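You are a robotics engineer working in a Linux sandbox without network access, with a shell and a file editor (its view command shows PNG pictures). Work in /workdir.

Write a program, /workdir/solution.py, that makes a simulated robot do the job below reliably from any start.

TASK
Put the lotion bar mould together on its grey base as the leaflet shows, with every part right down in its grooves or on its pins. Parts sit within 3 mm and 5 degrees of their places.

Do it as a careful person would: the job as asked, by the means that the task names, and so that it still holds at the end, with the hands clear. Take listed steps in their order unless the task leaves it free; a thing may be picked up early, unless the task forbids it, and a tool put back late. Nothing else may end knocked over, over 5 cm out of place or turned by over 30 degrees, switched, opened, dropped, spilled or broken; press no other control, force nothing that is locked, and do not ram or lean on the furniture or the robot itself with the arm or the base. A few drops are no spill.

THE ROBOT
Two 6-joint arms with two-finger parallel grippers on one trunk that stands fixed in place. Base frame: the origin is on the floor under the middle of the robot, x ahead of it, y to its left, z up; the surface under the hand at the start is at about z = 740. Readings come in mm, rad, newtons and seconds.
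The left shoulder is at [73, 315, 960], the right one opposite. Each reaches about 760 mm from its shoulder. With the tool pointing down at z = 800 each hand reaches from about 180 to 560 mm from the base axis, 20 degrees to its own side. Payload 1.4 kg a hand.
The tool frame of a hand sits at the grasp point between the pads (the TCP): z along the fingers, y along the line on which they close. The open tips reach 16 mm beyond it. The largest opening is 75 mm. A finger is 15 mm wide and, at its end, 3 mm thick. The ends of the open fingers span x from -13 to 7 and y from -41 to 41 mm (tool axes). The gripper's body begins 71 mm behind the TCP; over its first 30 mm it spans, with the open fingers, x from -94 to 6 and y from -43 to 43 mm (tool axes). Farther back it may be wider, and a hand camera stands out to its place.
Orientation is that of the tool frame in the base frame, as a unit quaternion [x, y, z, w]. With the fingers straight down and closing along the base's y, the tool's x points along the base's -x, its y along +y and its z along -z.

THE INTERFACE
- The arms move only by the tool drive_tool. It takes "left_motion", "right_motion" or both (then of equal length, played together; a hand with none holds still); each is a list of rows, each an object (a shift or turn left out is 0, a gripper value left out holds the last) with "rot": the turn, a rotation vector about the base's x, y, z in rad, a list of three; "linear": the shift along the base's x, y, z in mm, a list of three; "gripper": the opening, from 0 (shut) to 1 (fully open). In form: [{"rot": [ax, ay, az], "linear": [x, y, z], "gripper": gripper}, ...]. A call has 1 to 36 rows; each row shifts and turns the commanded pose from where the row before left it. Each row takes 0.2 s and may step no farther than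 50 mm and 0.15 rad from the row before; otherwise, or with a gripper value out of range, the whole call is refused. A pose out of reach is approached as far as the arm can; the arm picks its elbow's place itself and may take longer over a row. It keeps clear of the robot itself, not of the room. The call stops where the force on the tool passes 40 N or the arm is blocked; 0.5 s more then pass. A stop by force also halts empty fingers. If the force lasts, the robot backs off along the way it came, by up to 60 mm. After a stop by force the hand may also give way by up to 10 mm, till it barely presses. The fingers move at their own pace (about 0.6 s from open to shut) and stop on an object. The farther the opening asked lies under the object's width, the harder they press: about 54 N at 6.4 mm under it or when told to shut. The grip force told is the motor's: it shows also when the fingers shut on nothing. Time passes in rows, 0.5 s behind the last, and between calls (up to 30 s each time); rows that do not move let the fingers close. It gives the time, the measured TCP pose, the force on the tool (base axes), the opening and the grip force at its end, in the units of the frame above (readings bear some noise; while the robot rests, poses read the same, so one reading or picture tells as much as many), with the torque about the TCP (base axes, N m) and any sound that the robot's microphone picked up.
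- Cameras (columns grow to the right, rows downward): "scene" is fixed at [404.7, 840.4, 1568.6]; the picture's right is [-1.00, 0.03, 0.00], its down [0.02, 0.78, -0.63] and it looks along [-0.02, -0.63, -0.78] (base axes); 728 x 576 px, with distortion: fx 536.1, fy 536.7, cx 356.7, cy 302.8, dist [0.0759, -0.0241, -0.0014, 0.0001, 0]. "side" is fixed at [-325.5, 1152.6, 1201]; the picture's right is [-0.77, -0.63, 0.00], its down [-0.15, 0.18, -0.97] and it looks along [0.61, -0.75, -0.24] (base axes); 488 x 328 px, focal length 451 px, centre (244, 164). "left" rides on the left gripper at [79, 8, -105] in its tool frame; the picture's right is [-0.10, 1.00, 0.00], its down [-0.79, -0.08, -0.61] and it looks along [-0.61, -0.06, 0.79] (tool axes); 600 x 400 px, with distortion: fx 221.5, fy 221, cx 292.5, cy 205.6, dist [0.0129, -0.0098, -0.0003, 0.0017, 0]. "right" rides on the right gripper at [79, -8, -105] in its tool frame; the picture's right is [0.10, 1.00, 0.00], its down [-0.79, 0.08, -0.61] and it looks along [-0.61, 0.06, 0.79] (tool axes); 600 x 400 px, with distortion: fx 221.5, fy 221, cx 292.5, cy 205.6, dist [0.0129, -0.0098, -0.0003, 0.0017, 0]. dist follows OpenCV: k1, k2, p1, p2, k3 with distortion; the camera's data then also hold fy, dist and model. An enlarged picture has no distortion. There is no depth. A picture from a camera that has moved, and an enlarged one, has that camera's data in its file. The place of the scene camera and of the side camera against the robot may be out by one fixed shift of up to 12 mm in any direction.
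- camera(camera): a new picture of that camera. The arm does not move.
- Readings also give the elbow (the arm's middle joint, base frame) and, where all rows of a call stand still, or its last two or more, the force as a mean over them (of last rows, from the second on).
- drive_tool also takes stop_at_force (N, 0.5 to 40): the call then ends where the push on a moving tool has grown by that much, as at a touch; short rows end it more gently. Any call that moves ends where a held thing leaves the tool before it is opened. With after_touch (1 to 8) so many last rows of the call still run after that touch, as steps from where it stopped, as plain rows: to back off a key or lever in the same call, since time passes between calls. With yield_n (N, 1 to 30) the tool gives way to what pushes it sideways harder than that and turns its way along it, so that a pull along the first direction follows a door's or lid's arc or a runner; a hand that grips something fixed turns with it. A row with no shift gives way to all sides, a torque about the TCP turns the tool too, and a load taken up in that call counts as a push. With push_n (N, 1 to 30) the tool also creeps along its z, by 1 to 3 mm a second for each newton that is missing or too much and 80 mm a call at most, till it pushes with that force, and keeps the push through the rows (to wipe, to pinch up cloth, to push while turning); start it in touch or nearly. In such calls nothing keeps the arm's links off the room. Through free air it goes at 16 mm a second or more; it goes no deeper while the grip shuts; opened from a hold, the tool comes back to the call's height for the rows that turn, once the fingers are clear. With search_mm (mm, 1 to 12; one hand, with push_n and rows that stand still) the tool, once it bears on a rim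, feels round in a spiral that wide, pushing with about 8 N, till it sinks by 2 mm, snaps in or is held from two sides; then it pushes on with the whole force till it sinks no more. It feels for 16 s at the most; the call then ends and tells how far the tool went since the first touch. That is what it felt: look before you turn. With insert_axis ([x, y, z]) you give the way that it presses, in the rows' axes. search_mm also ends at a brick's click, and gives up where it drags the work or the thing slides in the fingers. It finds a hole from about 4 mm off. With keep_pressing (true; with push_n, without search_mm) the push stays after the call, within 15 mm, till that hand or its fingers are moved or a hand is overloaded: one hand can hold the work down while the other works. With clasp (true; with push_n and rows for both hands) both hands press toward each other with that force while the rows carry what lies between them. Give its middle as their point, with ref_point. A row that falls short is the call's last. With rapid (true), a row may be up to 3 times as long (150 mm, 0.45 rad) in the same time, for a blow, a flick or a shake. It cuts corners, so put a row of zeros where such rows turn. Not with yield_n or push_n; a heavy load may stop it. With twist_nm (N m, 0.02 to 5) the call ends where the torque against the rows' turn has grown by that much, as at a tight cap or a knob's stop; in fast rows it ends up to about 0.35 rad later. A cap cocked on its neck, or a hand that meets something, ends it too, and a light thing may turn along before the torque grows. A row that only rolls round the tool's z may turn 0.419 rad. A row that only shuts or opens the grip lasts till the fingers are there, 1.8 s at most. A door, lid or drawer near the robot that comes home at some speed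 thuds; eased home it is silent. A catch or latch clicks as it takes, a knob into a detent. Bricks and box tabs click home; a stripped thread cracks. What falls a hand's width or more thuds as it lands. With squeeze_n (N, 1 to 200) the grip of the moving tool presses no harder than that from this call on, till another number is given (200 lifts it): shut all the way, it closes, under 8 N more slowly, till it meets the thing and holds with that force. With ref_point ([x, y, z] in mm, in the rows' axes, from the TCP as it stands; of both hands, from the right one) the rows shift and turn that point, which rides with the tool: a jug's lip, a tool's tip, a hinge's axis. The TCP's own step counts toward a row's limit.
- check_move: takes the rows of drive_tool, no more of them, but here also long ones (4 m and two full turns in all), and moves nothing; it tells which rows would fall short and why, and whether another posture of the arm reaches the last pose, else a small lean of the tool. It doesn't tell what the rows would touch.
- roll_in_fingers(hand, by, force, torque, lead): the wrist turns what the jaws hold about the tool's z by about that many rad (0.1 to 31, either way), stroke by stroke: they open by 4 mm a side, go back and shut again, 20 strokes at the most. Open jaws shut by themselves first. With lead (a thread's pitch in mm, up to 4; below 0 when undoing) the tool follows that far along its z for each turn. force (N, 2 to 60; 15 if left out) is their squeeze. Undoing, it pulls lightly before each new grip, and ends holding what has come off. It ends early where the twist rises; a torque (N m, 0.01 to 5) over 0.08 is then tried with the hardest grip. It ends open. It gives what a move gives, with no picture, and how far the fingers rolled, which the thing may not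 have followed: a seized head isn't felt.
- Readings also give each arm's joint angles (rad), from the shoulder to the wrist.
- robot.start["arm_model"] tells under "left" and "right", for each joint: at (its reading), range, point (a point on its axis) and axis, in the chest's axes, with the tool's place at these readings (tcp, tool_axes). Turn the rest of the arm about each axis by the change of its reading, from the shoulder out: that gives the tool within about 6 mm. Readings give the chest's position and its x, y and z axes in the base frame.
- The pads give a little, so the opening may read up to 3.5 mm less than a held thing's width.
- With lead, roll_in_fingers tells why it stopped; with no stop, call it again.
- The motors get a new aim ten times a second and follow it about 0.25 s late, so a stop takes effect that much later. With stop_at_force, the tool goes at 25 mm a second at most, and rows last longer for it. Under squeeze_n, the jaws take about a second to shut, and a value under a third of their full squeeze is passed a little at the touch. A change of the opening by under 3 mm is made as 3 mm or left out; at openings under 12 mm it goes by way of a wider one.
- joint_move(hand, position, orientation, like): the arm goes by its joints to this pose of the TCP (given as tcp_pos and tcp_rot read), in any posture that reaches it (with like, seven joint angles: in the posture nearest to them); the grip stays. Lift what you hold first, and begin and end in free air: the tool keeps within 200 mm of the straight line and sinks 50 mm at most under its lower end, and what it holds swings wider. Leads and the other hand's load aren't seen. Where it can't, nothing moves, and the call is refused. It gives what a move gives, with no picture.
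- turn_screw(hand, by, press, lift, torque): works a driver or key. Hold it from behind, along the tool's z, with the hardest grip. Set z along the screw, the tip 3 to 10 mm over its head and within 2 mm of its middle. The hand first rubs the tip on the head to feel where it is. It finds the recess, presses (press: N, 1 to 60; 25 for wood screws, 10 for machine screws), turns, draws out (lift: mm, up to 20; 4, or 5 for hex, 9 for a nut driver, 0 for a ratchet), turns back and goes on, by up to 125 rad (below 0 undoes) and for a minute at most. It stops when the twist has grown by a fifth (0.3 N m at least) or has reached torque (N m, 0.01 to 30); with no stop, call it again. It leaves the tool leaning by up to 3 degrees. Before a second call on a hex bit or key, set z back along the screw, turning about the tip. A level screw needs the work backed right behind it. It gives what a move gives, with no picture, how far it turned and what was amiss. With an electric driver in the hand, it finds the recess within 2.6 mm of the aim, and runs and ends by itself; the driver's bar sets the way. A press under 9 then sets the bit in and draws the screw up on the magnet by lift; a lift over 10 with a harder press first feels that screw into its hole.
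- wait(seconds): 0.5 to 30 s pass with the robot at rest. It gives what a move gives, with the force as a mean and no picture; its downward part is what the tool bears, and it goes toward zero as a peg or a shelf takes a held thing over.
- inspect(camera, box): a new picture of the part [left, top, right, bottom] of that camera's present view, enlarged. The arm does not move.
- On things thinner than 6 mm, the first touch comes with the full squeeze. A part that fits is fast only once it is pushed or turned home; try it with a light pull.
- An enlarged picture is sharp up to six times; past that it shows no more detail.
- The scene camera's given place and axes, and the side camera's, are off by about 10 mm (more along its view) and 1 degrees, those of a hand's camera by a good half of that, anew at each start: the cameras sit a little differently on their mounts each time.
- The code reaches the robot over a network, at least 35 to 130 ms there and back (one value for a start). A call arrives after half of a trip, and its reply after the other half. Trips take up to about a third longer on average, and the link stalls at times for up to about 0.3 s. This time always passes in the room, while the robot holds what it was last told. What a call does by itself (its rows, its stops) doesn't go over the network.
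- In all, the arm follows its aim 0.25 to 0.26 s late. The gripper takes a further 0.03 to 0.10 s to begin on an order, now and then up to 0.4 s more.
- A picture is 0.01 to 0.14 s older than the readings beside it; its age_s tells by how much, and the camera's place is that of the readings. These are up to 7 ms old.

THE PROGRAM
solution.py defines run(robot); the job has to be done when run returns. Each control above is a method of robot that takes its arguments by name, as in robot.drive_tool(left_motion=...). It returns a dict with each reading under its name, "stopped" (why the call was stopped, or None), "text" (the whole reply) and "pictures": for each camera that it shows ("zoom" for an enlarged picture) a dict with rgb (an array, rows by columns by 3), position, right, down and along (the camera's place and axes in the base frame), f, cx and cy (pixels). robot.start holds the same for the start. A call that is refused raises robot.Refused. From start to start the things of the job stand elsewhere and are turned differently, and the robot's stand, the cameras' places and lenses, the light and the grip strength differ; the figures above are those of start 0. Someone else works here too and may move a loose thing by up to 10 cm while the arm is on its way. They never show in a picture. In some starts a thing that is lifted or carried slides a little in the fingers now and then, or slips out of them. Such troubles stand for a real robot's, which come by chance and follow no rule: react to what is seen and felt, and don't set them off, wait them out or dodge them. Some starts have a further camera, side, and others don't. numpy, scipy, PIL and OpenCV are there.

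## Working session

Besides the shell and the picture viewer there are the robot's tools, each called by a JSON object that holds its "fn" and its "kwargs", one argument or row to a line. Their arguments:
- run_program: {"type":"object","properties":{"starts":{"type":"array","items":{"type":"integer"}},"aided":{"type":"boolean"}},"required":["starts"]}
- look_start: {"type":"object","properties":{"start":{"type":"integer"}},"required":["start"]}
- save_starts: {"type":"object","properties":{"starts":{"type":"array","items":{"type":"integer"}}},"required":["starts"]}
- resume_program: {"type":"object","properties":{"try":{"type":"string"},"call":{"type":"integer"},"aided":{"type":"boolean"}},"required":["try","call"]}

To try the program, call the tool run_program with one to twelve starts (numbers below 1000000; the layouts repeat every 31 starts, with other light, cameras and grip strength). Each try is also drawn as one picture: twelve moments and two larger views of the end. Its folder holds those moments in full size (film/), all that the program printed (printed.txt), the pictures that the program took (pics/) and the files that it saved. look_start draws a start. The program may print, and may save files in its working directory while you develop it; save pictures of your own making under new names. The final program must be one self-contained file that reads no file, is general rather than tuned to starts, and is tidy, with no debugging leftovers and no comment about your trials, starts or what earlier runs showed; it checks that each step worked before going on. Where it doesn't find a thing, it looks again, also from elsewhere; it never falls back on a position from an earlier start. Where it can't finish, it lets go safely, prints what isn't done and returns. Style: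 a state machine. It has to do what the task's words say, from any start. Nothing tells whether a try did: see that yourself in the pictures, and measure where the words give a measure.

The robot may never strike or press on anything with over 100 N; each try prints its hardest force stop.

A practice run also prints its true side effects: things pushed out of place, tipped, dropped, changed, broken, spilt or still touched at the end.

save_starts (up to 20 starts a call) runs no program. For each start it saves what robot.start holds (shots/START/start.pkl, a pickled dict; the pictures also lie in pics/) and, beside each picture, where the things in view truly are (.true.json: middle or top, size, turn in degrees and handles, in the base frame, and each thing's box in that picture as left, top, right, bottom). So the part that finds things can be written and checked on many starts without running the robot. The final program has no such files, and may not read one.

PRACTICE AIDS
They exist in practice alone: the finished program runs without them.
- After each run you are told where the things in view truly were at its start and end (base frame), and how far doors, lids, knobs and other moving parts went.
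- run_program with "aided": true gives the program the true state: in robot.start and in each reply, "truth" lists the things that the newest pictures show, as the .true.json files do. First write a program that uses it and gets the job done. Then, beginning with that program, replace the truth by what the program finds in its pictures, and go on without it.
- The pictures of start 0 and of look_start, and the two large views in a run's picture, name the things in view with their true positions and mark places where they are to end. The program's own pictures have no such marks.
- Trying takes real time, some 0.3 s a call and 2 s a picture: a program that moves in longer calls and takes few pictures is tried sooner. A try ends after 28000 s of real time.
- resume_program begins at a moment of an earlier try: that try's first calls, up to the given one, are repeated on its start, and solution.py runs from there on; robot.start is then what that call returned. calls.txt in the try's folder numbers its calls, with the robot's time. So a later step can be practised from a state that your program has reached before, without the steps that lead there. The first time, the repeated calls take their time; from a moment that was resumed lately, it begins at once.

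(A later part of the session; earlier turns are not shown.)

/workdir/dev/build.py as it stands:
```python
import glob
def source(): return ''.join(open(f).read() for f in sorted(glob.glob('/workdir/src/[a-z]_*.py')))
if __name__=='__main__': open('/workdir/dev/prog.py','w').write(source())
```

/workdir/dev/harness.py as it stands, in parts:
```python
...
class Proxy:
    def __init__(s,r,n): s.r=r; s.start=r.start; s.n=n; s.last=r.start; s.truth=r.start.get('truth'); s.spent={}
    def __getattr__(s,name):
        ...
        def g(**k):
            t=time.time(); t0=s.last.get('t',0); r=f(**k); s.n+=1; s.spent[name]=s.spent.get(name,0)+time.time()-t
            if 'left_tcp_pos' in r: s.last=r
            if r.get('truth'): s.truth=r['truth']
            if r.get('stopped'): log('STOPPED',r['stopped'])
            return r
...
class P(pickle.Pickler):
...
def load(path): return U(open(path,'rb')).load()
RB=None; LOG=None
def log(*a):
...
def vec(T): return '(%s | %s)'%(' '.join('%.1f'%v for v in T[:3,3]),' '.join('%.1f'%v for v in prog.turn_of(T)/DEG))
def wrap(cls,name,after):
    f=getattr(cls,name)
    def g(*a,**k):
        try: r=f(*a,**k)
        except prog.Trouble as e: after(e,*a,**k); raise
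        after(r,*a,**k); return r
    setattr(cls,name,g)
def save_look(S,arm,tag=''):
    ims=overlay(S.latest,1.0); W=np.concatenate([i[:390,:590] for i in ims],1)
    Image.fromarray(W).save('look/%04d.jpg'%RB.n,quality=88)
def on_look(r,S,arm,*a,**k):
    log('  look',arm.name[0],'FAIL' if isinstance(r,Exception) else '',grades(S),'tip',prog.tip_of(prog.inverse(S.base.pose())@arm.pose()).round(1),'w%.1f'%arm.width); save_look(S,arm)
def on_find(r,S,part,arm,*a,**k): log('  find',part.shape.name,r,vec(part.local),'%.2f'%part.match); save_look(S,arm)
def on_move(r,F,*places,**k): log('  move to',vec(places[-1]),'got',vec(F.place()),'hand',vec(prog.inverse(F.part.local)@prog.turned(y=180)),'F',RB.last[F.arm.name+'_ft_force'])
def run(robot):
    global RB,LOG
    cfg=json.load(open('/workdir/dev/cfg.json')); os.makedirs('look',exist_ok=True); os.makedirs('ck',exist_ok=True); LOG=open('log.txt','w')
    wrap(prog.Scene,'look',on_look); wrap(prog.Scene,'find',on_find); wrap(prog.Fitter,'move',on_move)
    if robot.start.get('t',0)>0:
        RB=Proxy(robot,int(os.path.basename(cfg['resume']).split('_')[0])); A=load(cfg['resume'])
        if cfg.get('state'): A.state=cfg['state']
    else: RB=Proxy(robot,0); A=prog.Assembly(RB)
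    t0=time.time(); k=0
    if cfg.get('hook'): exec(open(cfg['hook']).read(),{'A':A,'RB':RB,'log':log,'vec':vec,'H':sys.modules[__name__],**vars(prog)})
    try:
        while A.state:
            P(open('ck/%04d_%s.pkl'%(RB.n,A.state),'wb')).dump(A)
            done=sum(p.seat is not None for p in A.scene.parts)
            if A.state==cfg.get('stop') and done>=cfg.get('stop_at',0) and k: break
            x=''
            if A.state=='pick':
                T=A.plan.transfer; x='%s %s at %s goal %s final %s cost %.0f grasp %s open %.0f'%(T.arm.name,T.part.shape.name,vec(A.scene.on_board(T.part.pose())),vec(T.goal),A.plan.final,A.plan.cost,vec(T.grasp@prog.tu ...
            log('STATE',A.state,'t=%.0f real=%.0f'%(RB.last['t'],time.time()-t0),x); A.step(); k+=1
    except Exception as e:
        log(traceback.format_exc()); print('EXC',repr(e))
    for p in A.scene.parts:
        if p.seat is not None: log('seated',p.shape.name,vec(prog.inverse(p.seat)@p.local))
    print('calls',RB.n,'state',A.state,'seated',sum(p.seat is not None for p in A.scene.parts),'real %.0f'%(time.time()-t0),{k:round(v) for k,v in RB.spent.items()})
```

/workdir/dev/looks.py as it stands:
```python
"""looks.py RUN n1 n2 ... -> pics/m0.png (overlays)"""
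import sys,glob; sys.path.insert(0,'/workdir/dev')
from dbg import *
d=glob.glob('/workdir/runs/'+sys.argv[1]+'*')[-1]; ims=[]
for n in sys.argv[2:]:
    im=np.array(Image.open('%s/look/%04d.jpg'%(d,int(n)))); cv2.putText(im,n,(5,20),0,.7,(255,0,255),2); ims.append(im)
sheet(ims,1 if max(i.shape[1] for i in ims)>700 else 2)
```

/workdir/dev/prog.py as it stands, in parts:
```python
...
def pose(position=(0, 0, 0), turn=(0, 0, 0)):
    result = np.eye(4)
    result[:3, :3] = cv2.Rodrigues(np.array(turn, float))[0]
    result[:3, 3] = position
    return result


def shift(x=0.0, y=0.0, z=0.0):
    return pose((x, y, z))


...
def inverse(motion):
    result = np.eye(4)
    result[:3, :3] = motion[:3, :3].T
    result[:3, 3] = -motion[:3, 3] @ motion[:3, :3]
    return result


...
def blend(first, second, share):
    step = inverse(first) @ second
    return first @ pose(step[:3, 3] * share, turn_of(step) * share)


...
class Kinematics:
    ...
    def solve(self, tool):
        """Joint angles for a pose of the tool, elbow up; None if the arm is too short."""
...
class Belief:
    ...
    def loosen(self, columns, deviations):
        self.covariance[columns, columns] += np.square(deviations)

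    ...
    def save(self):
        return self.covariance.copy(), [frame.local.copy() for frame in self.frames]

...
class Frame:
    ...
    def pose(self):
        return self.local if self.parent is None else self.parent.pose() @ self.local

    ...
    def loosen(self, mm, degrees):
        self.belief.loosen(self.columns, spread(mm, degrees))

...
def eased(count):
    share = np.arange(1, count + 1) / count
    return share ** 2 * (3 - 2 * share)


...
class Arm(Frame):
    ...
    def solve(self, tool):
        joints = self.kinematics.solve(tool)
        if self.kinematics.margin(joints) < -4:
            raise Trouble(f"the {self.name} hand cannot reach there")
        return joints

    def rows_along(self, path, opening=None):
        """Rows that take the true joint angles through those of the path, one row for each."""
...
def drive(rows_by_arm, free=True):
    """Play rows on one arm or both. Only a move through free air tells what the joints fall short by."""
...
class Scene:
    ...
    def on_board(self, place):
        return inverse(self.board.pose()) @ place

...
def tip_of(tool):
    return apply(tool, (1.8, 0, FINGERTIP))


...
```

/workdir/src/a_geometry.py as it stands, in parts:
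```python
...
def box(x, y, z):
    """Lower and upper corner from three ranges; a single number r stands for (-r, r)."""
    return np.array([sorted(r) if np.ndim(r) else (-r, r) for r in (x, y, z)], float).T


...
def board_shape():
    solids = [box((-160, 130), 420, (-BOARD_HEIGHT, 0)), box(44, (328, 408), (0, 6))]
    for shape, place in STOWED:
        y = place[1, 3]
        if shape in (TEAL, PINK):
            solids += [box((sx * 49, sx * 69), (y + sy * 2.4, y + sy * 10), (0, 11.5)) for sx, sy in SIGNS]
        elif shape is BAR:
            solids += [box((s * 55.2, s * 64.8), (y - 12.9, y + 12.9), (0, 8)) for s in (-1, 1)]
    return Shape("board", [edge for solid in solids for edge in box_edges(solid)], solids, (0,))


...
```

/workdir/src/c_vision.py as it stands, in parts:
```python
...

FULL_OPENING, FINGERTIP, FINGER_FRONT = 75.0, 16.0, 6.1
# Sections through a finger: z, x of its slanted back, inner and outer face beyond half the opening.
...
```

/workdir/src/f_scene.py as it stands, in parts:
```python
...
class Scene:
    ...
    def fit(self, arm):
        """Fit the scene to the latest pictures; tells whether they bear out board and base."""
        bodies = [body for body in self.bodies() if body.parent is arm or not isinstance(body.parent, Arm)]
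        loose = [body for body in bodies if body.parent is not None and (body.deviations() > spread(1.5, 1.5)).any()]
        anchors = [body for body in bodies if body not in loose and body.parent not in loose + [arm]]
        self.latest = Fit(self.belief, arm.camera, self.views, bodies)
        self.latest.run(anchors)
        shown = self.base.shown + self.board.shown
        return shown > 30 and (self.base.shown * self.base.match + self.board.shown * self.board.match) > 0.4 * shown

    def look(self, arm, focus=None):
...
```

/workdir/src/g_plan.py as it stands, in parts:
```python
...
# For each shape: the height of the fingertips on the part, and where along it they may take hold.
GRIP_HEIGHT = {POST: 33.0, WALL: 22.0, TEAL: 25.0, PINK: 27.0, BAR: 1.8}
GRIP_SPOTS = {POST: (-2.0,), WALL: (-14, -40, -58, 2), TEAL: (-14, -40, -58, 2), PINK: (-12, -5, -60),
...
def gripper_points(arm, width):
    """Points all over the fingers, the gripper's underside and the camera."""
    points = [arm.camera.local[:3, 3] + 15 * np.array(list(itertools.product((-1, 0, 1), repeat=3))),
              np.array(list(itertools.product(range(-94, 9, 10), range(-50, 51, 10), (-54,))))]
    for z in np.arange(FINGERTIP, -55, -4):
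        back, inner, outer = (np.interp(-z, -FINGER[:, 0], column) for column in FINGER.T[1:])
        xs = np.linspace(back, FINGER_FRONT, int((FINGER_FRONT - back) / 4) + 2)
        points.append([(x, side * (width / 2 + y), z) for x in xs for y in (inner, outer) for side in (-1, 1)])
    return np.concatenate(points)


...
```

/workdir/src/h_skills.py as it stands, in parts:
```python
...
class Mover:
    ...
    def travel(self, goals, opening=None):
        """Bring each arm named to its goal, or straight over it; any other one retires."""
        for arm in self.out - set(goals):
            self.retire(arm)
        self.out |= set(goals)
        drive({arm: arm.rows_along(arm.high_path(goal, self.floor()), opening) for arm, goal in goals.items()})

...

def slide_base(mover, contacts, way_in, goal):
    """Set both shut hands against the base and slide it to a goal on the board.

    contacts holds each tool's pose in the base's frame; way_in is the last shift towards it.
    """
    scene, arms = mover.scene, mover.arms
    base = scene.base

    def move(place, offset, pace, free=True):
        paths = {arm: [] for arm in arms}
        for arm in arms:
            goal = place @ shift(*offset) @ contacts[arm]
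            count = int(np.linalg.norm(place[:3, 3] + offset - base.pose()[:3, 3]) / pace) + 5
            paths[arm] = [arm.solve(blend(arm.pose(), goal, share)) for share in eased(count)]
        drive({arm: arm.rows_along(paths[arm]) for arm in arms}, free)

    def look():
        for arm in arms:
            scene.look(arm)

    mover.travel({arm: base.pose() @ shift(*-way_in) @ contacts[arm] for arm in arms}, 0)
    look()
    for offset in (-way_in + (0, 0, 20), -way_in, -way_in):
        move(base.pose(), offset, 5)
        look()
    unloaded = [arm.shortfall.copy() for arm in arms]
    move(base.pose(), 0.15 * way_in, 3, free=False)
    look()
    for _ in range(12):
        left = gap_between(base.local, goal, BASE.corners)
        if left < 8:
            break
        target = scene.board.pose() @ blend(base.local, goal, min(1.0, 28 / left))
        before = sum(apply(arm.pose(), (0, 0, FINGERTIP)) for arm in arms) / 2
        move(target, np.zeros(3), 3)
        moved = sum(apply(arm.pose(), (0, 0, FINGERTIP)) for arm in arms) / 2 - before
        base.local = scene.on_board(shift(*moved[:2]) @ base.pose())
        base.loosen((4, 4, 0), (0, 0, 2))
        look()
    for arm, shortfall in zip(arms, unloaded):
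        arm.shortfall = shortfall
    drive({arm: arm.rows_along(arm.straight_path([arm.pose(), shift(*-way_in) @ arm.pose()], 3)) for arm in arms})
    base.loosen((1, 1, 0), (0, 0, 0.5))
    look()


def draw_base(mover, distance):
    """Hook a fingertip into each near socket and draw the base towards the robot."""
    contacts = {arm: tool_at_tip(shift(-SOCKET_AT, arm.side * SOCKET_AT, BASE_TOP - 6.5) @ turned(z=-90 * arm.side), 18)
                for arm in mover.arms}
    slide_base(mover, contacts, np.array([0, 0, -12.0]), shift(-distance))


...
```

{"fn": "resume_program", "kwargs": {
  "try": "011_start4",
  "call": 14
}}

```text
start 4: the program ran to its end; ended at 101 s after 68 calls; force stops 0; side effects: none; picture: runs/012_start4/film.png
truly, at the start (base frame, mm): corner post middle [474.0, 472.0, 782.0], turned -90.0 degrees; corner post middle [474.0, 424.0, 782.0], turned -90.0 degrees; corner post middle [530.0, 472.0, 782.0], turned -90.0 degrees; corner post middle [530.0, 424.0, 782.0], turned -90.0 degrees; mould wall middle [502.0, 374.0, 770.0], turned 0.0 degrees; mould wall middle [502.0, 325.0, 770.0], turned 0.0 degrees; mould wall middle [502.0, 276.0, 770.0], turned 0.0 degrees; mould wall middle [502.0, 227.0, 770.0], turned 0.0 degrees; teal divider middle [502.0, -67.0, 770.0], turned 0.0 degrees; teal divider middle [502.0, -163.0, 770.0], turned 0.0 degrees; pink divider middle [502.0, -115.0, 770.0], turned 0.0 degrees; pink divider middle [502.0, -211.0, 770.0], turned 0.0 degrees; lock bar middle [502.0, -261.0, 762.0], turned 0.0 degrees; lock bar middle [502.0, -311.0, 762.0], turned 0.0 degrees
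truly, at the end (base frame, mm): corner post middle [474.0, 472.0, 782.0], turned -90.0 degrees; corner post middle [474.0, 424.0, 782.0], turned -90.0 degrees; corner post middle [530.0, 472.0, 782.0], turned -90.0 degrees; corner post middle [530.0, 424.0, 782.0], turned -90.0 degrees; mould wall middle [502.0, 374.0, 770.0], turned 0.0 degrees; mould wall middle [502.0, 325.0, 770.0], turned 0.0 degrees; mould wall middle [502.0, 276.0, 770.0], turned 0.0 degrees; mould wall middle [502.0, 227.0, 770.0], turned 0.0 degrees; teal divider middle [502.0, -67.0, 770.0], turned 0.0 degrees; teal divider middle [502.0, -163.0, 770.0], turned 0.0 degrees; pink divider middle [502.0, -115.0, 770.0], turned 0.0 degrees; pink divider middle [502.0, -211.0, 770.0], turned 0.0 degrees; lock bar middle [502.0, -261.0, 762.0], turned 0.0 degrees; lock bar middle [502.0, -311.0, 762.0], turned 0.0 degrees; mould kit board middle [487.0, 80.0, 750.0], turned -90.0 degrees; mould base middle [502.0, 80.0, 759.0], turned -90.0 degrees
-60 60 18 [[-61.7, 60.6, 25.4], ([-61.1, 59.9, 22.7], 3.6), ([-61.1, 59.9, 22.7], 9.5), ([-61.0, 59.9, 22.7], 14.6)]
-60 60 0 [[-60.2, 60.1, 28.3], ([-60.4, 60.0, 21.4], 4.8), ([-60.4, 60.1, 21.4], 7.2), ([-60.5, 60.1, 21.3], 12.5)]
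-87 87 18 [[-83.8, 86.6, 29.5], ([-86.0, 86.9, 18.6], 4.0), ([-86.1, 86.9, 18.6], 8.3), ([-86.1, 86.9, 18.5], 15.0)]
-87 90 18 [[-87.3, 90.2, 27.4], ([-86.8, 89.1, 15.1], 3.0), ([-86.2, 88.4, 12.8], 5.7), ([-86.2, 88.4, 12.8], 12.2)]
-87 88 0 [[-86.9, 87.1, 28.5], ([-89.7, 88.4, 18.1], 3.5), ([-88.3, 90.5, 16.0], 7.3), ([-88.0, 90.9, 15.6], 11.3)]
-87 89 30 [[-84.1, 88.8, 29.8], ([-85.9, 88.9, 17.6], 3.9), ([-81.8, 87.2, 14.5], 5.6), ([-81.8, 87.1, 14.4], 12.4)]
calls 82 state None seated 0 real 122 {'drive_tool': 86, 'inspect': 33}
```

```bash
cd /workdir; sed -i 's/BASE_TOP - 6.5) @ turned(z=-90 \* arm.side), 18)/BASE_TOP - 5.5) @ turned(z=-90 * arm.side), 25)/' src/h_skills.py
python3 - <<'E'
p='/workdir/src/g_plan.py'; s=open(p).read()
s=s.replace("xs = np.linspace(back, FINGER_FRONT, int((FINGER_FRONT - back) / 4) + 2)","xs = np.linspace(min(back, -PAD_HALF), PAD_HALF, int((PAD_HALF - back) / 4) + 3)")
s=s.replace("BAR: 1.8}","BAR: 3.5}")
open(p,'w').write(s)
p='/workdir/src/c_vision.py'; s=open(p).read()
s=s.replace("FULL_OPENING, FINGERTIP, FINGER_FRONT = 75.0, 16.0, 6.1","FULL_OPENING, FINGERTIP, FINGER_FRONT, PAD_HALF = 75.0, 16.0, 6.1, 7.5")
open(p,'w').write(s)
E
python3 dev/build.py; echo '{"resume":"/workdir/runs/011_start4/ck/0014_draw.pkl","stop":"choose","stop_at":1}' > dev/cfg.json
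```

```text
(no output)
```

{"fn": "resume_program", "kwargs": {
  "try": "011_start4",
  "call": 14
}}

```text
start 4: the program ran to its end; ended at 67 s after 38 calls; force stops 0; side effects: mould base is still touched; picture: runs/013_start4/film.png
truly, at the start (base frame, mm): corner post middle [474.0, 472.0, 782.0], turned -90.0 degrees; corner post middle [474.0, 424.0, 782.0], turned -90.0 degrees; corner post middle [530.0, 472.0, 782.0], turned -90.0 degrees; corner post middle [530.0, 424.0, 782.0], turned -90.0 degrees; mould wall middle [502.0, 374.0, 770.0], turned 0.0 degrees; mould wall middle [502.0, 325.0, 770.0], turned 0.0 degrees; mould wall middle [502.0, 276.0, 770.0], turned 0.0 degrees; mould wall middle [502.0, 227.0, 770.0], turned 0.0 degrees; teal divider middle [502.0, -67.0, 770.0], turned 0.0 degrees; teal divider middle [502.0, -163.0, 770.0], turned 0.0 degrees; pink divider middle [502.0, -115.0, 770.0], turned 0.0 degrees; pink divider middle [502.0, -211.0, 770.0], turned 0.0 degrees; lock bar middle [502.0, -261.0, 762.0], turned 0.0 degrees; lock bar middle [502.0, -311.0, 762.0], turned 0.0 degrees
truly, at the end (base frame, mm): corner post middle [473.0, 472.0, 782.0], turned -90.0 degrees; corner post middle [473.0, 424.0, 782.0], turned -90.0 degrees; corner post middle [529.0, 472.0, 782.0], turned -90.0 degrees; corner post middle [529.0, 424.0, 782.0], turned -90.0 degrees; mould wall middle [502.0, 374.0, 770.0], turned 0.0 degrees; mould wall middle [502.0, 325.0, 770.0], turned 0.0 degrees; mould wall middle [502.0, 276.0, 770.0], turned 0.0 degrees; mould wall middle [502.0, 227.0, 770.0], turned 0.0 degrees; teal divider middle [502.0, -67.0, 770.0], turned 0.0 degrees; teal divider middle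 [502.0, -163.0, 770.0], turned 0.0 degrees; pink divider middle [502.0, -115.0, 770.0], turned 0.0 degrees; pink divider middle [502.0, -211.0, 770.0], turned 0.0 degrees; lock bar middle [502.0, -261.0, 762.0], turned 0.0 degrees; lock bar middle [502.0, -311.0, 762.0], turned 0.0 degrees; mould base middle [367.0, 81.0, 762.0], turned -88.0 degrees; mould kit board middle [487.0, 80.0, 750.0], turned -90.0 degrees
EXC Trouble('the pictures do not match the kit')
calls 52 state draw seated 0 real 115 {'drive_tool': 83, 'inspect': 28}
```

```bash
cd /workdir/runs/013*; cut -c1-230 log.txt
```

```text
[14] STATE draw t=20 real=0 
[16]   look l  be0.96/168 bd0.77/109 wl0.97/88 tip [-90.1  91.4  97.9] w0.0
[17]   look r  be0.96/167 bd0.82/126 tr1.00/107 tip [-85.5 -88.7  98.6] w0.0
[19]   look l  be0.95/207 bd0.69/61 wl0.90/190 tip [-87.9  88.9  48.2] w0.0
[20]   look r  be0.98/198 bd0.57/100 tr0.96/187 tip [-89.1 -90.5  44.5] w0.0
[22]   look l  be0.94/144 bd0.72/53 wl0.80/201 tip [-86.3  85.8  25.9] w0.0
[23]   look r  be0.78/183 bd0.68/79 tr0.98/187 tip [-86.9 -87.4  26.8] w0.0
[25]   look l  be0.95/144 bd0.70/54 wl0.81/195 tip [-87.   84.9  26.3] w0.0
[26]   look r  be0.78/183 bd0.61/83 tr0.98/187 tip [-85.9 -86.   27.6] w0.0
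[28]   look l  be0.94/133 bd0.81/42 wl0.73/247 tip [-87.1  87.   16.6] w0.0
[29]   look r  be0.95/122 bd0.66/74 tr0.99/182 tip [-86.9 -86.8  17. ] w0.0
[31]   look l  be0.98/139 bd0.78/42 wl0.76/207 tip [-93.   87.7  19.1] w0.0
[32]   look r  be0.83/134 bd0.75/82 tr0.94/134 tip [-92.8 -87.3  17.4] w0.0
[34]   look l  be0.97/96 bd0.81/40 wl0.74/212 tip [-92.8  85.4  18. ] w0.0
[35]   look r  be0.97/117 bd0.70/89 tr0.91/144 tip [-92.8 -85.3  17.8] w0.0
[37]   look l  be0.98/137 bd0.58/71 wl0.69/159 tip [-92.8  85.6  18. ] w0.0
[38]   look r  be0.97/148 bd0.55/119 tr0.81/113 tip [-92.9 -85.2  17.7] w0.0
[40]   look l  be0.98/131 bd0.74/55 wl0.74/140 tr1.00/10 tip [-92.8  85.7  18. ] w0.0
[41]   look r  be0.98/156 bd0.53/104 tr0.82/77 tip [-92.9 -85.1  17.4] w0.0
[43]   look l  be0.96/124 bd0.75/52 wl0.68/126 tr0.99/15 tip [-92.7  85.4  18. ] w0.0
[44]   look r  be0.96/159 bd0.71/97 tr0.84/57 tip [-92.8 -85.9  17.2] w0.0
[46]   look l  be0.96/129 bd0.75/42 wl0.69/104 tr0.99/20 tip [-92.9  85.1  18.6] w0.0
[47]   look r  be0.94/148 bd0.76/68 tr0.85/47 tip [-92.9 -85.9  17. ] w0.0
[49]   look l  be0.96/128 bd0.80/48 wl0.66/53 tr0.98/22 tip [-92.8  84.5  18.4] w0.0
[50]   look r  be0.89/147 bd0.88/58 wl0.62/10 tr0.64/27 tip [-92.8 -86.3  16.9] w0.0
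[52]   look l FAIL be0.12/123 bd0.65/48 tr0.84/27 tip [-100.2   86.8    6.3] w0.0
[52] Traceback (most recent call last):
  File "/workdir/dev/harness.py", line 63, in run
    log('STATE',A.state,'t=%.0f real=%.0f'%(RB.last['t'],time.time()-t0),x); A.step(); k+=1
                                                                             ~~~~~~^^
  File "/workdir/dev/prog.py", line 1457, in step
    self.state = getattr(self, self.state)()
                 ~~~~~~~~~~~~~~~~~~~~~~~~~^^
  File "/workdir/dev/prog.py", line 1509, in draw
    draw_base(self.mover, min(125, self.scene.board.pose()[0, 3] - 390))
    ~~~~~~~~~^^^^^^^^^^^^^^^^^^^^^^^^^^^^^^^^^^^^^^^^^^^^^^^^^^^^^^^^^^^
  File "/workdir/dev/prog.py", line 1430, in draw_base
    slide_base(mover, contacts, np.array([0, 0, -12.0]), shift(-distance))
    ~~~~~~~~~~^^^^^^^^^^^^^^^^^^^^^^^^^^^^^^^^^^^^^^^^^^^^^^^^^^^^^^^^^^^^
  File "/workdir/dev/prog.py", line 1418, in slide_base
    look()
    ~~~~^^
  File "/workdir/dev/prog.py", line 1398, in look
    scene.look(arm)
    ~~~~~~~~~~^^^^^
  File "/workdir/dev/harness.py", line 34, in g
    try: r=f(*a,**k)
           ~^^^^^^^^
  File "/workdir/dev/prog.py", line 967, in look
    raise Trouble("the pictures do not match the kit")
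prog.Trouble: the pictures do not match the kit
```

```bash
cd /workdir; python3 - <<'E'
p='src/h_skills.py'; s=open(p).read()
i=s.index('def slide_base('); j=s.index('def draw_base(')
s=s[:i]+'''def slide_base(mover, contacts, way_in, goal):
    """Set both shut hands against the base and slide it along the board's x to a goal.

    contacts holds each tool's pose in the base's frame; way_in is the last shift towards it.
    """
    scene, arms, base = mover.scene, mover.arms, mover.scene.base
    sense = np.sign(goal[0, 3] - base.local[0, 3])

    def move(place, rows):
        drive({arm: arm.rows_along([arm.solve(blend(arm.pose(), place @ contacts[arm], share)) for share in eased(rows)])
               for arm in arms})

    def look():
        for arm in arms:
            scene.look(arm)

    def hands():
        return sum(tip_of(arm.pose()) for arm in arms) / 2

    mover.travel({arm: base.pose() @ shift(*-way_in) @ contacts[arm] for arm in arms}, 0)
    look()
    for height, rows in ((12, 8), (0, 4)):
        move(base.pose() @ shift(*-way_in + (0, 0, height)), rows)
        look()
    unloaded = [arm.shortfall.copy() for arm in arms]
    move(base.pose(), 5)
    look()
    for arm in arms:
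        touching = tip_of(inverse(base.pose()) @ arm.pose()) - tip_of(contacts[arm])
        contacts[arm] = shift(5 * sense, touching[1], touching[2]) @ contacts[arm]
    for _ in range(10):
        left = (goal[0, 3] - base.local[0, 3]) * sense
        if left < 6:
            break
        before = hands()
        move(scene.board.pose() @ blend(base.local, goal, min(1.0, 30 / left)), 7)
        base.local = scene.on_board(shift(*(hands() - before)[:2]) @ base.pose())
        base.loosen((4, 3, 0.2), (0.2, 0.3, 1.5))
        look()
    for arm, shortfall in zip(arms, unloaded):
        arm.shortfall, contacts[arm] = shortfall, inverse(base.pose()) @ arm.pose()
    move(base.pose() @ shift(*-way_in - (3 * sense, 0, 0)), 5)
    base.loosen((2, 2, 0.2), (0.2, 0.3, 1))
    look()


'''+s[j:]
s=s.replace("BASE_TOP - 5.5) @","BASE_TOP - 7) @").replace("np.array([0, 0, -12.0])","np.array([0, 0, -14.0])")
open(p,'w').write(s)
p='dev/harness.py'; s=open(p).read()
s=s.replace("'w%.1f'%arm.width)","'w%.1f'%arm.width,*([vec(S.base.local),RB.last[arm.name+'_ft_force']] if arm.opening==0 and not arm.held else []))")
open(p,'w').write(s)
E
python3 dev/build.py
```

```text
(no output)
```

{"fn": "resume_program", "kwargs": {
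  "try": "011_start4",
  "call": 14
}}

```text
start 4: the program ran to its end; ended at 69 s after 46 calls; force stops 0; side effects: none; picture: runs/014_start4/film.png
truly, at the start (base frame, mm): corner post middle [474.0, 472.0, 782.0], turned -90.0 degrees; corner post middle [474.0, 424.0, 782.0], turned -90.0 degrees; corner post middle [530.0, 472.0, 782.0], turned -90.0 degrees; corner post middle [530.0, 424.0, 782.0], turned -90.0 degrees; mould wall middle [502.0, 374.0, 770.0], turned 0.0 degrees; mould wall middle [502.0, 325.0, 770.0], turned 0.0 degrees; mould wall middle [502.0, 276.0, 770.0], turned 0.0 degrees; mould wall middle [502.0, 227.0, 770.0], turned 0.0 degrees; teal divider middle [502.0, -67.0, 770.0], turned 0.0 degrees; teal divider middle [502.0, -163.0, 770.0], turned 0.0 degrees; pink divider middle [502.0, -115.0, 770.0], turned 0.0 degrees; pink divider middle [502.0, -211.0, 770.0], turned 0.0 degrees; lock bar middle [502.0, -261.0, 762.0], turned 0.0 degrees; lock bar middle [502.0, -311.0, 762.0], turned 0.0 degrees
truly, at the end (base frame, mm): corner post middle [474.0, 472.0, 782.0], turned -90.0 degrees; corner post middle [474.0, 424.0, 782.0], turned -90.0 degrees; corner post middle [530.0, 472.0, 782.0], turned -90.0 degrees; corner post middle [530.0, 424.0, 782.0], turned -90.0 degrees; mould wall middle [502.0, 374.0, 770.0], turned 0.0 degrees; mould wall middle [502.0, 325.0, 770.0], turned 0.0 degrees; mould wall middle [502.0, 276.0, 770.0], turned 0.0 degrees; mould wall middle [502.0, 227.0, 770.0], turned 0.0 degrees; teal divider middle [502.0, -67.0, 770.0], turned 0.0 degrees; teal divider middle [502.0, -163.0, 770.0], turned 0.0 degrees; pink divider middle [502.0, -115.0, 770.0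], turned 0.0 degrees; pink divider middle [502.0, -211.0, 770.0], turned 0.0 degrees; lock bar middle [502.0, -261.0, 762.0], turned 0.0 degrees; lock bar middle [502.0, -311.0, 762.0], turned 0.0 degrees; mould kit board middle [487.0, 80.0, 750.0], turned -90.0 degrees; mould base middle [386.0, 80.0, 759.0], turned -90.0 degrees
EXC Trouble('the pictures do not match the kit')
calls 60 state pick seated 0 real 79 {'drive_tool': 48, 'inspect': 27}
```

```bash
cd /workdir/runs/014*; cut -c1-230 log.txt
```

```text
[14] STATE draw t=20 real=0 
[16]   look l  be0.96/168 bd0.77/109 wl0.97/88 tip [-90.1  91.4  97.9] w0.0 (-0.3 0.4 0.0 | -0.0 0.0 0.0) [5.2, -0.7, 0.2]
[17]   look r  be0.96/167 bd0.84/125 tr1.00/107 tip [-85.5 -88.7  98.6] w0.0 (-0.3 0.5 0.1 | -0.0 -0.0 -0.0) [-2.1, -1.9, 0.2]
[19]   look l  be0.95/207 bd0.69/59 wl0.87/200 tip [-87.1  87.8  40.2] w0.0 (-0.4 0.5 0.1 | -0.0 -0.0 0.0) [0.0, 1.3, 1.1]
[20]   look r  be0.98/189 bd0.65/92 tr0.96/185 tip [-88.7 -90.2  38.5] w0.0 (-0.4 0.4 0.1 | -0.0 0.0 -0.0) [1.2, -0.1, 1.0]
[22]   look l  be0.94/147 bd0.79/53 wl0.81/216 tip [-87.4  86.5  27. ] w0.0 (-0.4 0.4 0.0 | -0.0 0.0 -0.0) [1.4, 0.4, 1.6]
[23]   look r  be0.75/183 bd0.70/81 tr0.97/185 tip [-86.9 -86.5  26.9] w0.0 (-0.4 0.3 0.0 | -0.0 0.0 -0.0) [0.3, 0.2, 0.4]
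[25]   look l  be0.97/132 bd0.75/41 wl0.73/226 tip [-86.8  86.4  17.3] w0.0 (-0.4 0.3 0.0 | -0.0 0.0 -0.0) [0.2, 0.6, 3.7]
[26]   look r  be0.95/113 bd0.62/73 tr0.98/177 tip [-87.3 -87.7  13.3] w0.0 (-0.4 0.3 0.0 | -0.0 0.0 -0.0) [0.1, 0.4, 1.0]
[28]   look l  be0.97/127 bd0.81/40 wl0.77/208 tip [-93.1  83.5  19.4] w0.0 (-14.8 0.2 0.1 | -0.0 0.1 -0.9) [5.8, 0.5, -0.3]
[29]   look r  be0.98/134 bd0.72/82 tr0.83/153 tip [-92.2 -87.6  15.6] w0.0 (-14.7 0.1 -0.0 | -0.0 0.1 -0.8) [4.8, 1.1, -1.2]
[31]   look l  be0.99/148 bd0.90/74 wl0.74/155 tip [-93.4  83.2  21.2] w0.0 (-39.1 0.2 -0.1 | -0.1 0.0 -1.4) [3.9, 0.3, 1.5]
[32]   look r  be0.98/140 bd0.53/119 tr0.79/112 tip [-92.9 -86.2  16.7] w0.0 (-39.5 0.5 -0.1 | -0.1 0.1 -1.6) [4.7, 2.3, 0.7]
[34]   look l  be0.96/123 bd0.72/52 wl0.74/130 tr1.00/17 tip [-93.1  83.1  19.2] w0.0 (-64.0 0.6 0.1 | -0.2 0.1 -1.7) [3.7, 0.8, 2.5]
[35]   look r  be0.95/150 bd0.62/106 tr0.85/66 tip [-92.6 -87.1  15.7] w0.0 (-64.2 0.8 -0.1 | -0.1 0.2 -1.7) [-2.8, -5.0, 3.2]
[37]   look l  be0.96/129 bd0.65/42 wl0.64/83 tr0.99/19 tip [-92.9  85.4  18.9] w0.0 (-92.4 0.5 -0.1 | -0.2 -0.1 -0.3) [3.8, 0.1, 1.4]
[38]   look r  be0.90/147 bd0.83/63 tr0.64/39 tip [-92.  -87.3  13.2] w0.0 (-92.8 1.2 -0.0 | -0.1 0.2 -0.6) [8.2, 3.1, 0.7]
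[40]   look l  be0.96/137 bd0.70/57 wl0.40/10 tr0.98/25 tip [-92.8  87.6  17. ] w0.0 (-116.1 -0.1 -0.1 | -0.2 0.0 0.6) [3.3, 0.3, 1.6]
[41]   look r  be0.89/147 bd0.77/56 wl0.62/12 tip [-92.2 -87.4  13.2] w0.0 (-116.5 0.5 0.0 | -0.1 0.2 0.3) [4.5, 2.6, 1.6]
[43]   look l  be0.97/155 bd0.67/53 wl0.50/28 tr0.99/21 pr0.92/12 tip [-90.6  86.3  31.5] w0.0 (-116.4 0.4 0.0 | -0.2 0.0 0.4) [5.1, -1.7, -2.8]
[44]   look r  be0.91/178 bd0.80/56 wl0.73/15 tr0.73/18 tip [-90.3 -86.5  26.2] w0.0 (-116.6 0.7 -0.1 | -0.1 0.2 0.3) [2.1, 5.2, -3.0]
[44] STATE choose t=48 real=58 
[44] STATE pick t=48 real=58 left corner post at (-28.3 344.5 -0.0 | -0.0 -0.0 0.0) goal (87.0 -87.0 8.0 | 0.0 0.0 0.0) final True cost 4 grasp (-8.2 0.0 47.9 | 0.0 -29.0 0.0) open 30
[48]   look l  be0.80/10 bd0.42/360 ct0.79/264 ct0.91/104 ct0.79/360 ct0.85/142 wl0.77/66 wl0.78/130 wl0.67/212 wl0.76/388 tip [ 88.  340.4  98.1] w29.9
[51]   look l  bd0.50/320 ct0.81/301 ct0.94/153 ct0.83/378 ct0.88/167 wl0.82/60 wl0.82/128 wl0.72/221 wl0.90/289 tip [ 84.5 341.5  75.2] w29.9
[54]   look l  bd0.49/313 ct0.79/222 ct0.94/125 ct0.82/370 ct0.84/155 wl0.81/62 wl0.82/127 wl0.71/229 wl0.89/307 tip [ 87.5 344.6  78.9] w29.9
[57]   look l  bd0.45/318 ct0.75/224 ct0.93/130 ct0.79/374 ct0.80/155 wl0.75/61 wl0.79/133 wl0.68/215 wl0.89/298 tip [ 86.2 344.4  78.4] w29.9
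[60]   look l FAIL bd0.31/294 ct0.60/233 ct0.85/116 ct0.77/406 ct0.86/36 wl0.76/44 wl0.76/94 wl0.81/184 wl0.84/218 tip [ 84.7 343.6  34. ] w29.9
[60] Traceback (most recent call last):
  File "/workdir/dev/harness.py", line 63, in run
    log('STATE',A.state,'t=%.0f real=%.0f'%(RB.last['t'],time.time()-t0),x); A.step(); k+=1
                                                                             ~~~~~~^^
  File "/workdir/dev/prog.py", line 1457, in step
    self.state = getattr(self, self.state)()
                 ~~~~~~~~~~~~~~~~~~~~~~~~~^^
  File "/workdir/dev/prog.py", line 1522, in pick
    take(self.mover, self.plan.transfer)
    ~~~~^^^^^^^^^^^^^^^^^^^^^^^^^^^^^^^^
  File "/workdir/dev/prog.py", line 1234, in take
    mover.servo(arm, above(height), tolerance, focus)
    ~~~~~~~~~~~^^^^^^^^^^^^^^^^^^^^^^^^^^^^^^^^^^^^^^
  File "/workdir/dev/prog.py", line 1196, in servo
    self.scene.look(arm, focus())
    ~~~~~~~~~~~~~~~^^^^^^^^^^^^^^
  File "/workdir/dev/harness.py", line 34, in g
    try: r=f(*a,**k)
           ~^^^^^^^^
  File "/workdir/dev/prog.py", line 967, in look
    raise Trouble("the pictures do not match the kit")
prog.Trouble: the pictures do not match the kit
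```

```bash
cd /workdir; python3 dev/looks.py 014 48 57 60
```

```text
(no output)
```

View /workdir/pics/m0.png

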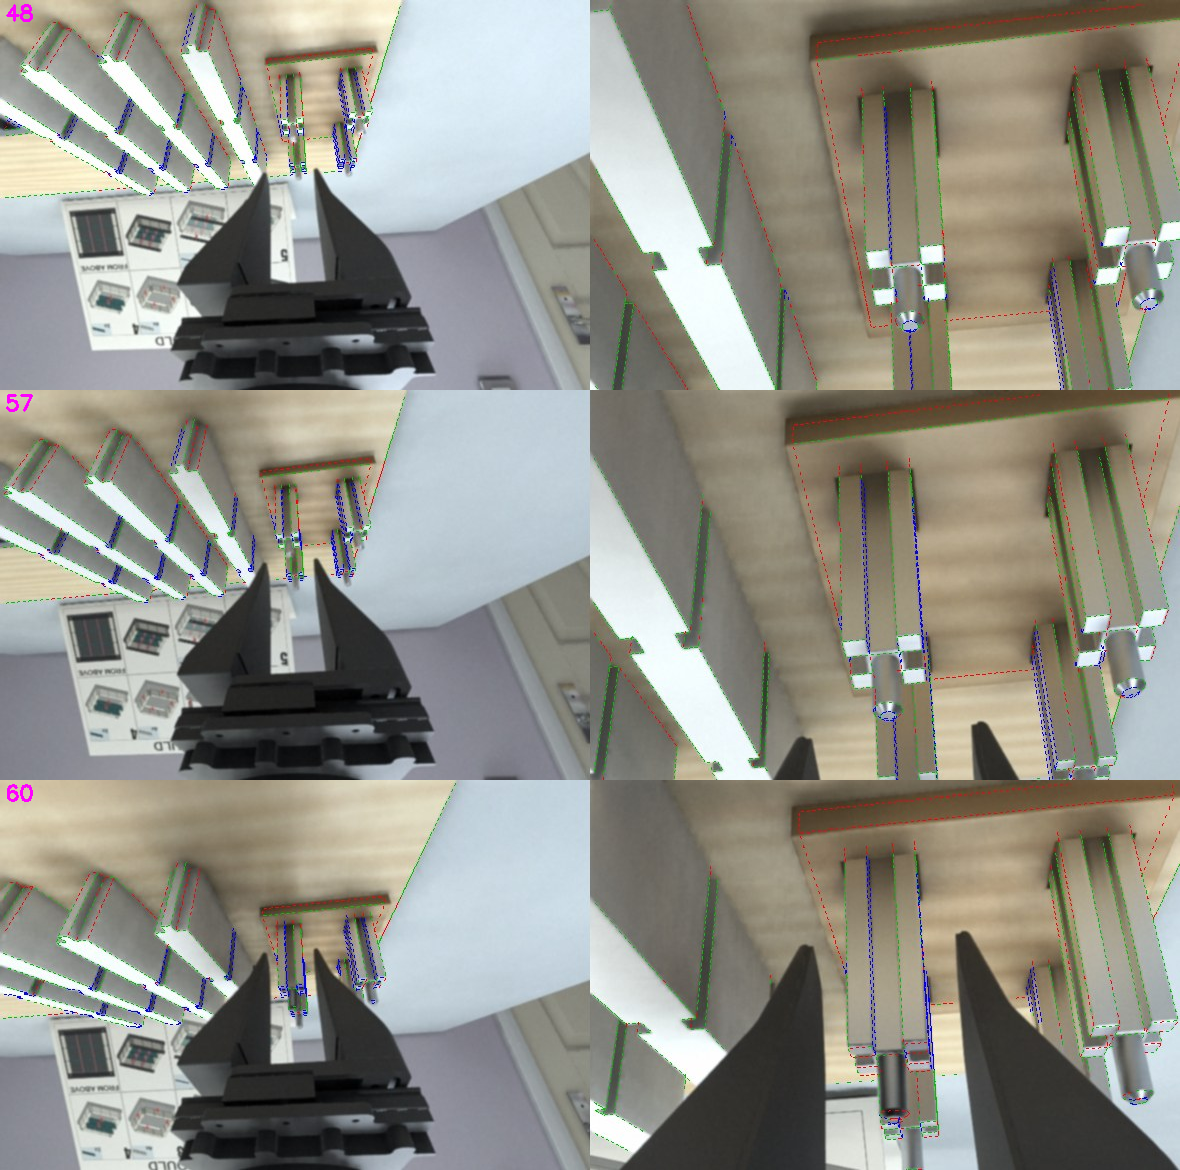

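```bash
cd /workdir; python3 - <<'E'
p='src/f_scene.py'; s=open(p).read()
s=s.replace('''        shown = self.base.shown + self.board.shown
        return shown > 30 and (self.base.shown * self.base.match + self.board.shown * self.board.match) > 0.4 * shown
''','''        shown = sum(body.shown for body in anchors)
        return shown > 30 and sum(body.shown * body.match for body in anchors) > 0.42 * shown
''').replace("tells whether they bear out board and base","tells whether they bear out the well-known things")
open(p,'w').write(s)
p='src/a_geometry.py'; s=open(p).read()
s=s.replace("box(44, (328, 408), (0, 6))","box(45, (327, 409), (0, 8))")
open(p,'w').write(s)
p='src/h_skills.py'; s=open(p).read()
s=s.replace("BASE_TOP - 7) @","BASE_TOP - 9) @").replace("np.array([0, 0, -14.0])","np.array([0, 0, -16.0])")
open(p,'w').write(s)
p='dev/harness.py'; s=open(p).read()
s=s.replace("if r.get('truth'): s.truth=r['truth']","if r.get('truth'): s.truth=r['truth']\n            if name=='inspect': s.pics=(s.pics+[r['pictures']['zoom']])[-2:]")
s=s.replace("s.spent={}","s.spent={}; s.pics=[]",1)
s=s.replace("    Image.fromarray(W).save('look/%04d.jpg'%RB.n,quality=88)","""    Image.fromarray(W).save('look/%04d.jpg'%RB.n,quality=88)
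    if CFG.get('raw'):
        pics=[dict(p,rgb=cv2.imencode('.png',np.ascontiguousarray(p['rgb']))[1]) for p in RB.pics[-len(S.views):]]
        P(open('look/%04d.pkl'%RB.n,'wb')).dump(dict(pics=pics,scene=S,arm=arm,before=BEFORE[0],reply={k:v for k,v in RB.last.items() if k not in('pictures','text')}))""")
s=s.replace("RB=None; LOG=None","RB=None; LOG=None; CFG={}; BEFORE=[None]")
s=s.replace("wrap(prog.Scene,'look',on_look);","CFG.update(cfg); wrap(prog.Scene,'photograph',lambda r,S,*a,**k:BEFORE.__setitem__(0,S.belief.save() if CFG.get('raw') else None)); wrap(prog.Scene,'look',on_look);")
open(p,'w').write(s)
E
python3 dev/build.py;  echo '{"resume":"/workdir/runs/014_start4/ck/0044_choose.pkl","stop":"choose","stop_at":2,"raw":1}' > dev/cfg.json; tail -3 runs/014_start4/calls.txt; head -3 runs/014_start4/calls.txt
```

```text
58 68.3 s drive_tool
59 68.4 s inspect
60 68.6 s inspect
1 0.3 s inspect
2 0.5 s inspect
3 4.7 s drive_tool
```

{"fn": "resume_program", "kwargs": {
  "try": "014_start4",
  "call": 44
}}

```text
start 4: the program ran to its end; ended at 136 s after 78 calls; force stops 0; side effects: none; picture: runs/015_start4/film.png
truly, at the start (base frame, mm): corner post middle [474.0, 472.0, 782.0], turned -90.0 degrees; corner post middle [474.0, 424.0, 782.0], turned -90.0 degrees; corner post middle [530.0, 472.0, 782.0], turned -90.0 degrees; corner post middle [530.0, 424.0, 782.0], turned -90.0 degrees; mould wall middle [502.0, 374.0, 770.0], turned 0.0 degrees; mould wall middle [502.0, 325.0, 770.0], turned 0.0 degrees; mould wall middle [502.0, 276.0, 770.0], turned 0.0 degrees; mould wall middle [502.0, 227.0, 770.0], turned 0.0 degrees; teal divider middle [502.0, -67.0, 770.0], turned 0.0 degrees; teal divider middle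 [502.0, -163.0, 770.0], turned 0.0 degrees; pink divider middle [502.0, -115.0, 770.0], turned 0.0 degrees; pink divider middle [502.0, -211.0, 770.0], turned 0.0 degrees; lock bar middle [502.0, -261.0, 762.0], turned 0.0 degrees; lock bar middle [502.0, -311.0, 762.0], turned 0.0 degrees
truly, at the end (base frame, mm): corner post middle [299.0, -7.0, 790.0], turned -88.0 degrees; corner post middle [473.0, -6.0, 790.0], turned -89.0 degrees; corner post middle [530.0, 472.0, 782.0], turned -90.0 degrees; corner post middle [530.0, 424.0, 782.0], turned -90.0 degrees; mould wall middle [502.0, 374.0, 770.0], turned 0.0 degrees; mould wall middle [502.0, 325.0, 770.0], turned 0.0 degrees; mould wall middle [502.0, 276.0, 770.0], turned 0.0 degrees; mould wall middle [502.0, 227.0, 770.0], turned 0.0 degrees; teal divider middle [502.0, -67.0, 770.0], turned 0.0 degrees; teal divider middle [502.0, -163.0, 770.0], turned 0.0 degrees; pink divider middle [502.0, -115.0, 770.0], turned 0.0 degrees; pink divider middle [502.0, -211.0, 770.0], turned 0.0 degrees; lock bar middle [502.0, -261.0, 762.0], turned 0.0 degrees; lock bar middle [502.0, -311.0, 762.0], turned 0.0 degrees; mould base middle [386.0, 80.0, 759.0], turned -90.0 degrees; mould kit board middle [487.0, 80.0, 750.0], turned -90.0 degrees
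calls 122 state choose seated 2 real 147 {'drive_tool': 101, 'inspect': 42}
```

```bash
cd /workdir/runs/015*; cut -c1-200 log.txt
```

```text
[44] STATE choose t=48 real=0 
[44] STATE pick t=48 real=0 left corner post at (-28.3 344.5 -0.0 | -0.0 -0.0 0.0) goal (87.0 -87.0 8.0 | 0.0 0.0 0.0) final True cost 4 grasp (-8.2 0.0 47.9 | 0.0 -29.0 0.0) open 30
[48]   look l  be0.80/10 bd0.48/361 ct0.79/231 ct0.91/103 ct0.70/345 ct0.83/155 wl0.81/65 wl0.78/128 wl0.66/212 wl0.76/384 tip [ 88.4 339.6  98.2] w29.9
[51]   look l  bd0.59/323 ct0.80/288 ct0.84/98 ct0.72/362 ct0.83/156 wl0.80/65 wl0.77/131 wl0.72/226 wl0.89/298 tip [ 85.6 343.1  75.3] w29.9
[54]   look l  bd0.52/334 ct0.79/217 ct0.92/101 ct0.71/360 ct0.87/153 wl0.80/65 wl0.80/133 wl0.72/224 wl0.90/301 tip [ 87.2 343.9  78.7] w29.9
[57]   look l  bd0.67/302 ct0.72/206 ct0.85/114 ct0.74/395 ct0.90/44 wl0.89/45 wl0.79/88 wl0.81/189 wl0.84/218 tip [ 86.4 344.   34.4] w29.9
[60]   look l  bd0.65/292 ct0.81/186 ct0.69/57 ct0.77/394 ct0.81/105 wl0.81/45 wl0.76/88 wl0.83/222 wl0.87/254 tip [ 86.1 344.   33.7] w15.1
[61] STATE fit t=70 real=23 
[64]   look l  be0.75/150 bd0.70/315 ct0.83/260 wl0.72/102 wl0.85/41 wl0.97/18 tr0.93/177 pr0.93/132 tr0.86/77 pr0.91/29 lr0.95/46 lr0.74/81 tip [ 84.6 -85.3 129.4] w15.1
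[67]   look l  be0.95/235 bd0.68/253 ct0.84/252 wl0.71/73 wl0.86/24 tr0.91/280 pr0.87/119 tr0.99/31 pr0.74/14 lr0.97/46 tip [ 81.8 -88.   68.2] w15.1
[67]   move to (1.0 1.0 27.1 | 4.0 -4.0 0.0) got (-0.3 1.2 28.4 | 3.9 -3.6 -0.2) hand (-9.0 -0.3 47.0 | 0.5 -28.8 0.3) F [2.8, -1.7, 0.1]
[70]   look l  be0.91/258 bd0.60/241 ct0.85/252 wl0.78/63 wl0.96/21 tr0.91/270 pr0.90/111 tr0.96/29 pr0.85/11 lr0.99/42 tip [ 83.3 -88.8  57.1] w15.1
[70]   move to (1.0 1.0 17.1 | 4.0 -4.0 0.0) got (1.6 0.5 17.3 | 4.0 -3.9 -0.0) hand (-9.2 -0.3 47.1 | 0.5 -29.0 0.3) F [2.4, -2.2, 1.4]
[73]   look l  be0.92/253 bd0.53/238 ct0.77/167 wl0.80/50 wl0.99/14 tr0.90/248 pr0.90/107 tr0.96/32 lr0.99/41 tip [ 82.4 -88.1  43.2] w15.1
[73]   move to (-1.5 -1.5 5.3 | 1.0 -1.0 0.0) got (-0.8 -0.2 3.0 | 1.5 -1.2 0.0) hand (-9.4 -0.3 47.1 | 0.5 -29.1 0.4) F [-0.6, 0.7, -1.4]
[76]   look l  be0.91/266 bd0.48/235 ct0.81/165 wl0.80/51 wl0.94/11 tr0.90/216 pr0.89/108 tr0.96/33 pr0.87/10 lr0.98/40 tip [ 83.4 -87.6  40.5] w15.1
[76]   move to (0.0 0.0 -3.0 | 0.0 0.0 0.0) got (-0.3 -0.2 0.3 | 0.6 -0.2 -0.1) hand (-9.4 -0.2 47.1 | 0.4 -29.2 0.4) F [-2.3, 0.6, 3.4]
[76] STATE release t=89 real=60 
[79]   look l  be0.91/270 bd0.49/236 ct0.78/176 wl0.80/51 wl0.94/11 tr0.88/200 pr0.91/108 tr0.96/33 lr0.98/39 tip [ 83.4 -87.7  40.5] w15.1
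[82]   look l  be0.93/267 bd0.48/218 ct0.80/279 wl0.81/52 wl0.98/12 tr0.91/185 pr0.89/108 tr0.93/33 lr0.99/40 tip [ 83.9 -88.   40.6] w24.1
[85]   look l  be0.90/252 bd0.67/294 ct0.85/277 wl0.63/91 wl0.98/23 tr0.93/223 pr0.88/66 tr0.87/71 pr0.90/20 lr0.83/31 lr0.76/73 tip [ 84.3 -88.2  83.7] w24.1
[85] STATE choose t=95 real=73 
[85] STATE pick t=95 real=73 left corner post at (-28.5 392.6 0.0 | 0.1 0.0 0.2) goal (-87.0 -87.0 8.0 | 0.0 0.0 0.0) final True cost 0 grasp (-3.6 0.0 49.0 | 0.0 -12.0 0.0) open 30
[88]   look l  bd0.40/408 ct0.90/150 ct0.79/187 ct0.90/152 wl0.83/56 wl0.85/76 wl0.90/85 wl0.92/123 tip [ 88.6 392.1 104. ] w30.3
[91]   look l  bd0.39/388 ct0.87/86 ct0.77/217 ct0.88/163 wl0.85/47 wl0.87/74 wl0.88/83 wl0.89/125 tip [ 86.2 391.6  77.9] w30.3
[94]   look l  bd0.43/315 ct0.79/271 ct0.88/167 wl0.79/33 wl0.79/58 wl0.86/99 wl0.87/138 tip [ 86.4 391.7  33.7] w30.3
[97]   look l  bd0.47/335 ct0.76/38 ct0.76/186 ct0.89/61 wl0.78/34 wl0.83/58 wl0.85/98 wl0.88/148 tip [ 85.8 391.5  32.6] w15.1
[98] STATE fit t=110 real=92 
[101]   look l  be0.87/187 bd0.61/354 ct0.95/59 ct0.57/234 wl0.85/39 wl0.89/38 wl0.90/41 wl0.83/36 tr0.94/20 pr0.86/59 tr0.94/78 pr0.93/11 lr0.92/38 lr0.90/52 tip [-89.7 -85.8 128.9] w15.1
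[104]   look l  be0.74/261 bd0.62/239 ct0.99/69 ct0.62/205 wl0.86/33 wl0.95/41 wl0.90/35 wl0.83/24 pr0.87/34 lr0.63/24 lr0.86/50 tip [-91.9 -87.   66. ] w15.1
[104]   move to (1.0 1.0 27.1 | 4.0 -4.0 0.0) got (-0.0 2.3 27.1 | 4.1 -3.6 -0.1) hand (-4.4 -0.1 47.3 | 0.2 -11.6 1.4) F [0.1, 0.6, -0.7]
[107]   look l  be0.71/274 bd0.62/221 ct0.90/64 ct0.65/179 wl0.89/35 wl0.91/42 wl0.88/36 wl0.85/17 pr0.80/32 lr0.63/24 lr0.74/53 tip [-91.1 -89.3  56.3] w15.1
[107]   move to (1.0 1.0 17.1 | 4.0 -4.0 0.0) got (1.3 -0.1 17.3 | 3.9 -4.2 -0.3) hand (-4.5 -0.1 47.4 | 0.2 -11.6 1.5) F [-0.2, 1.1, 3.3]
[110]   look l  be0.76/262 bd0.60/196 ct0.61/146 wl0.94/37 wl0.94/43 wl0.92/43 wl0.87/13 pr0.80/21 lr0.56/21 lr0.80/48 tip [-91.8 -88.3  44.9] w15.1
[110]   move to (-1.5 -1.5 5.3 | 1.0 -1.0 0.0) got (-0.8 -0.4 5.8 | 1.6 -1.8 -0.2) hand (-4.4 -0.1 47.3 | 0.2 -11.5 1.7) F [0.8, -2.4, -0.1]
[113]   look l  be0.78/273 bd0.61/178 ct0.60/136 wl0.94/39 wl0.89/45 wl0.90/41 wl0.92/14 pr0.88/11 lr0.61/19 lr0.80/46 tip [-90.9 -87.3  39.8] w15.1
[113]   move to (0.0 0.0 -3.0 | 0.0 0.0 0.0) got (-0.8 -0.3 0.6 | -0.1 -0.3 -0.4) hand (-4.3 -0.1 47.2 | 0.3 -11.5 1.8) F [-2.1, 0.9, 2.9]
[113] STATE release t=129 real=134 
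[116]   look l  be0.79/269 bd0.61/178 ct0.61/130 wl0.92/39 wl0.82/38 wl0.87/34 wl0.81/14 pr0.64/12 lr0.67/19 lr0.80/45 tip [-91.  -87.2  39.9] w15.1
[119]   look l  be0.75/288 bd0.60/165 ct0.72/207 wl0.94/40 wl0.89/41 wl0.88/31 wl0.90/14 lr0.64/18 lr0.80/44 tip [-90.8 -87.5  39.9] w24.1
[122]   look l  be0.70/355 bd0.62/209 ct0.99/23 ct0.76/335 wl0.94/30 wl0.92/38 wl0.85/35 wl0.90/22 lr0.74/26 lr0.85/50 tip [-89.3 -89.2  85.5] w24.1
[122] seated corner post (-0.2 -0.1 0.4 | 0.3 0.2 0.6)
[122] seated corner post (-0.7 -0.7 0.6 | -0.4 0.4 -1.1)
```

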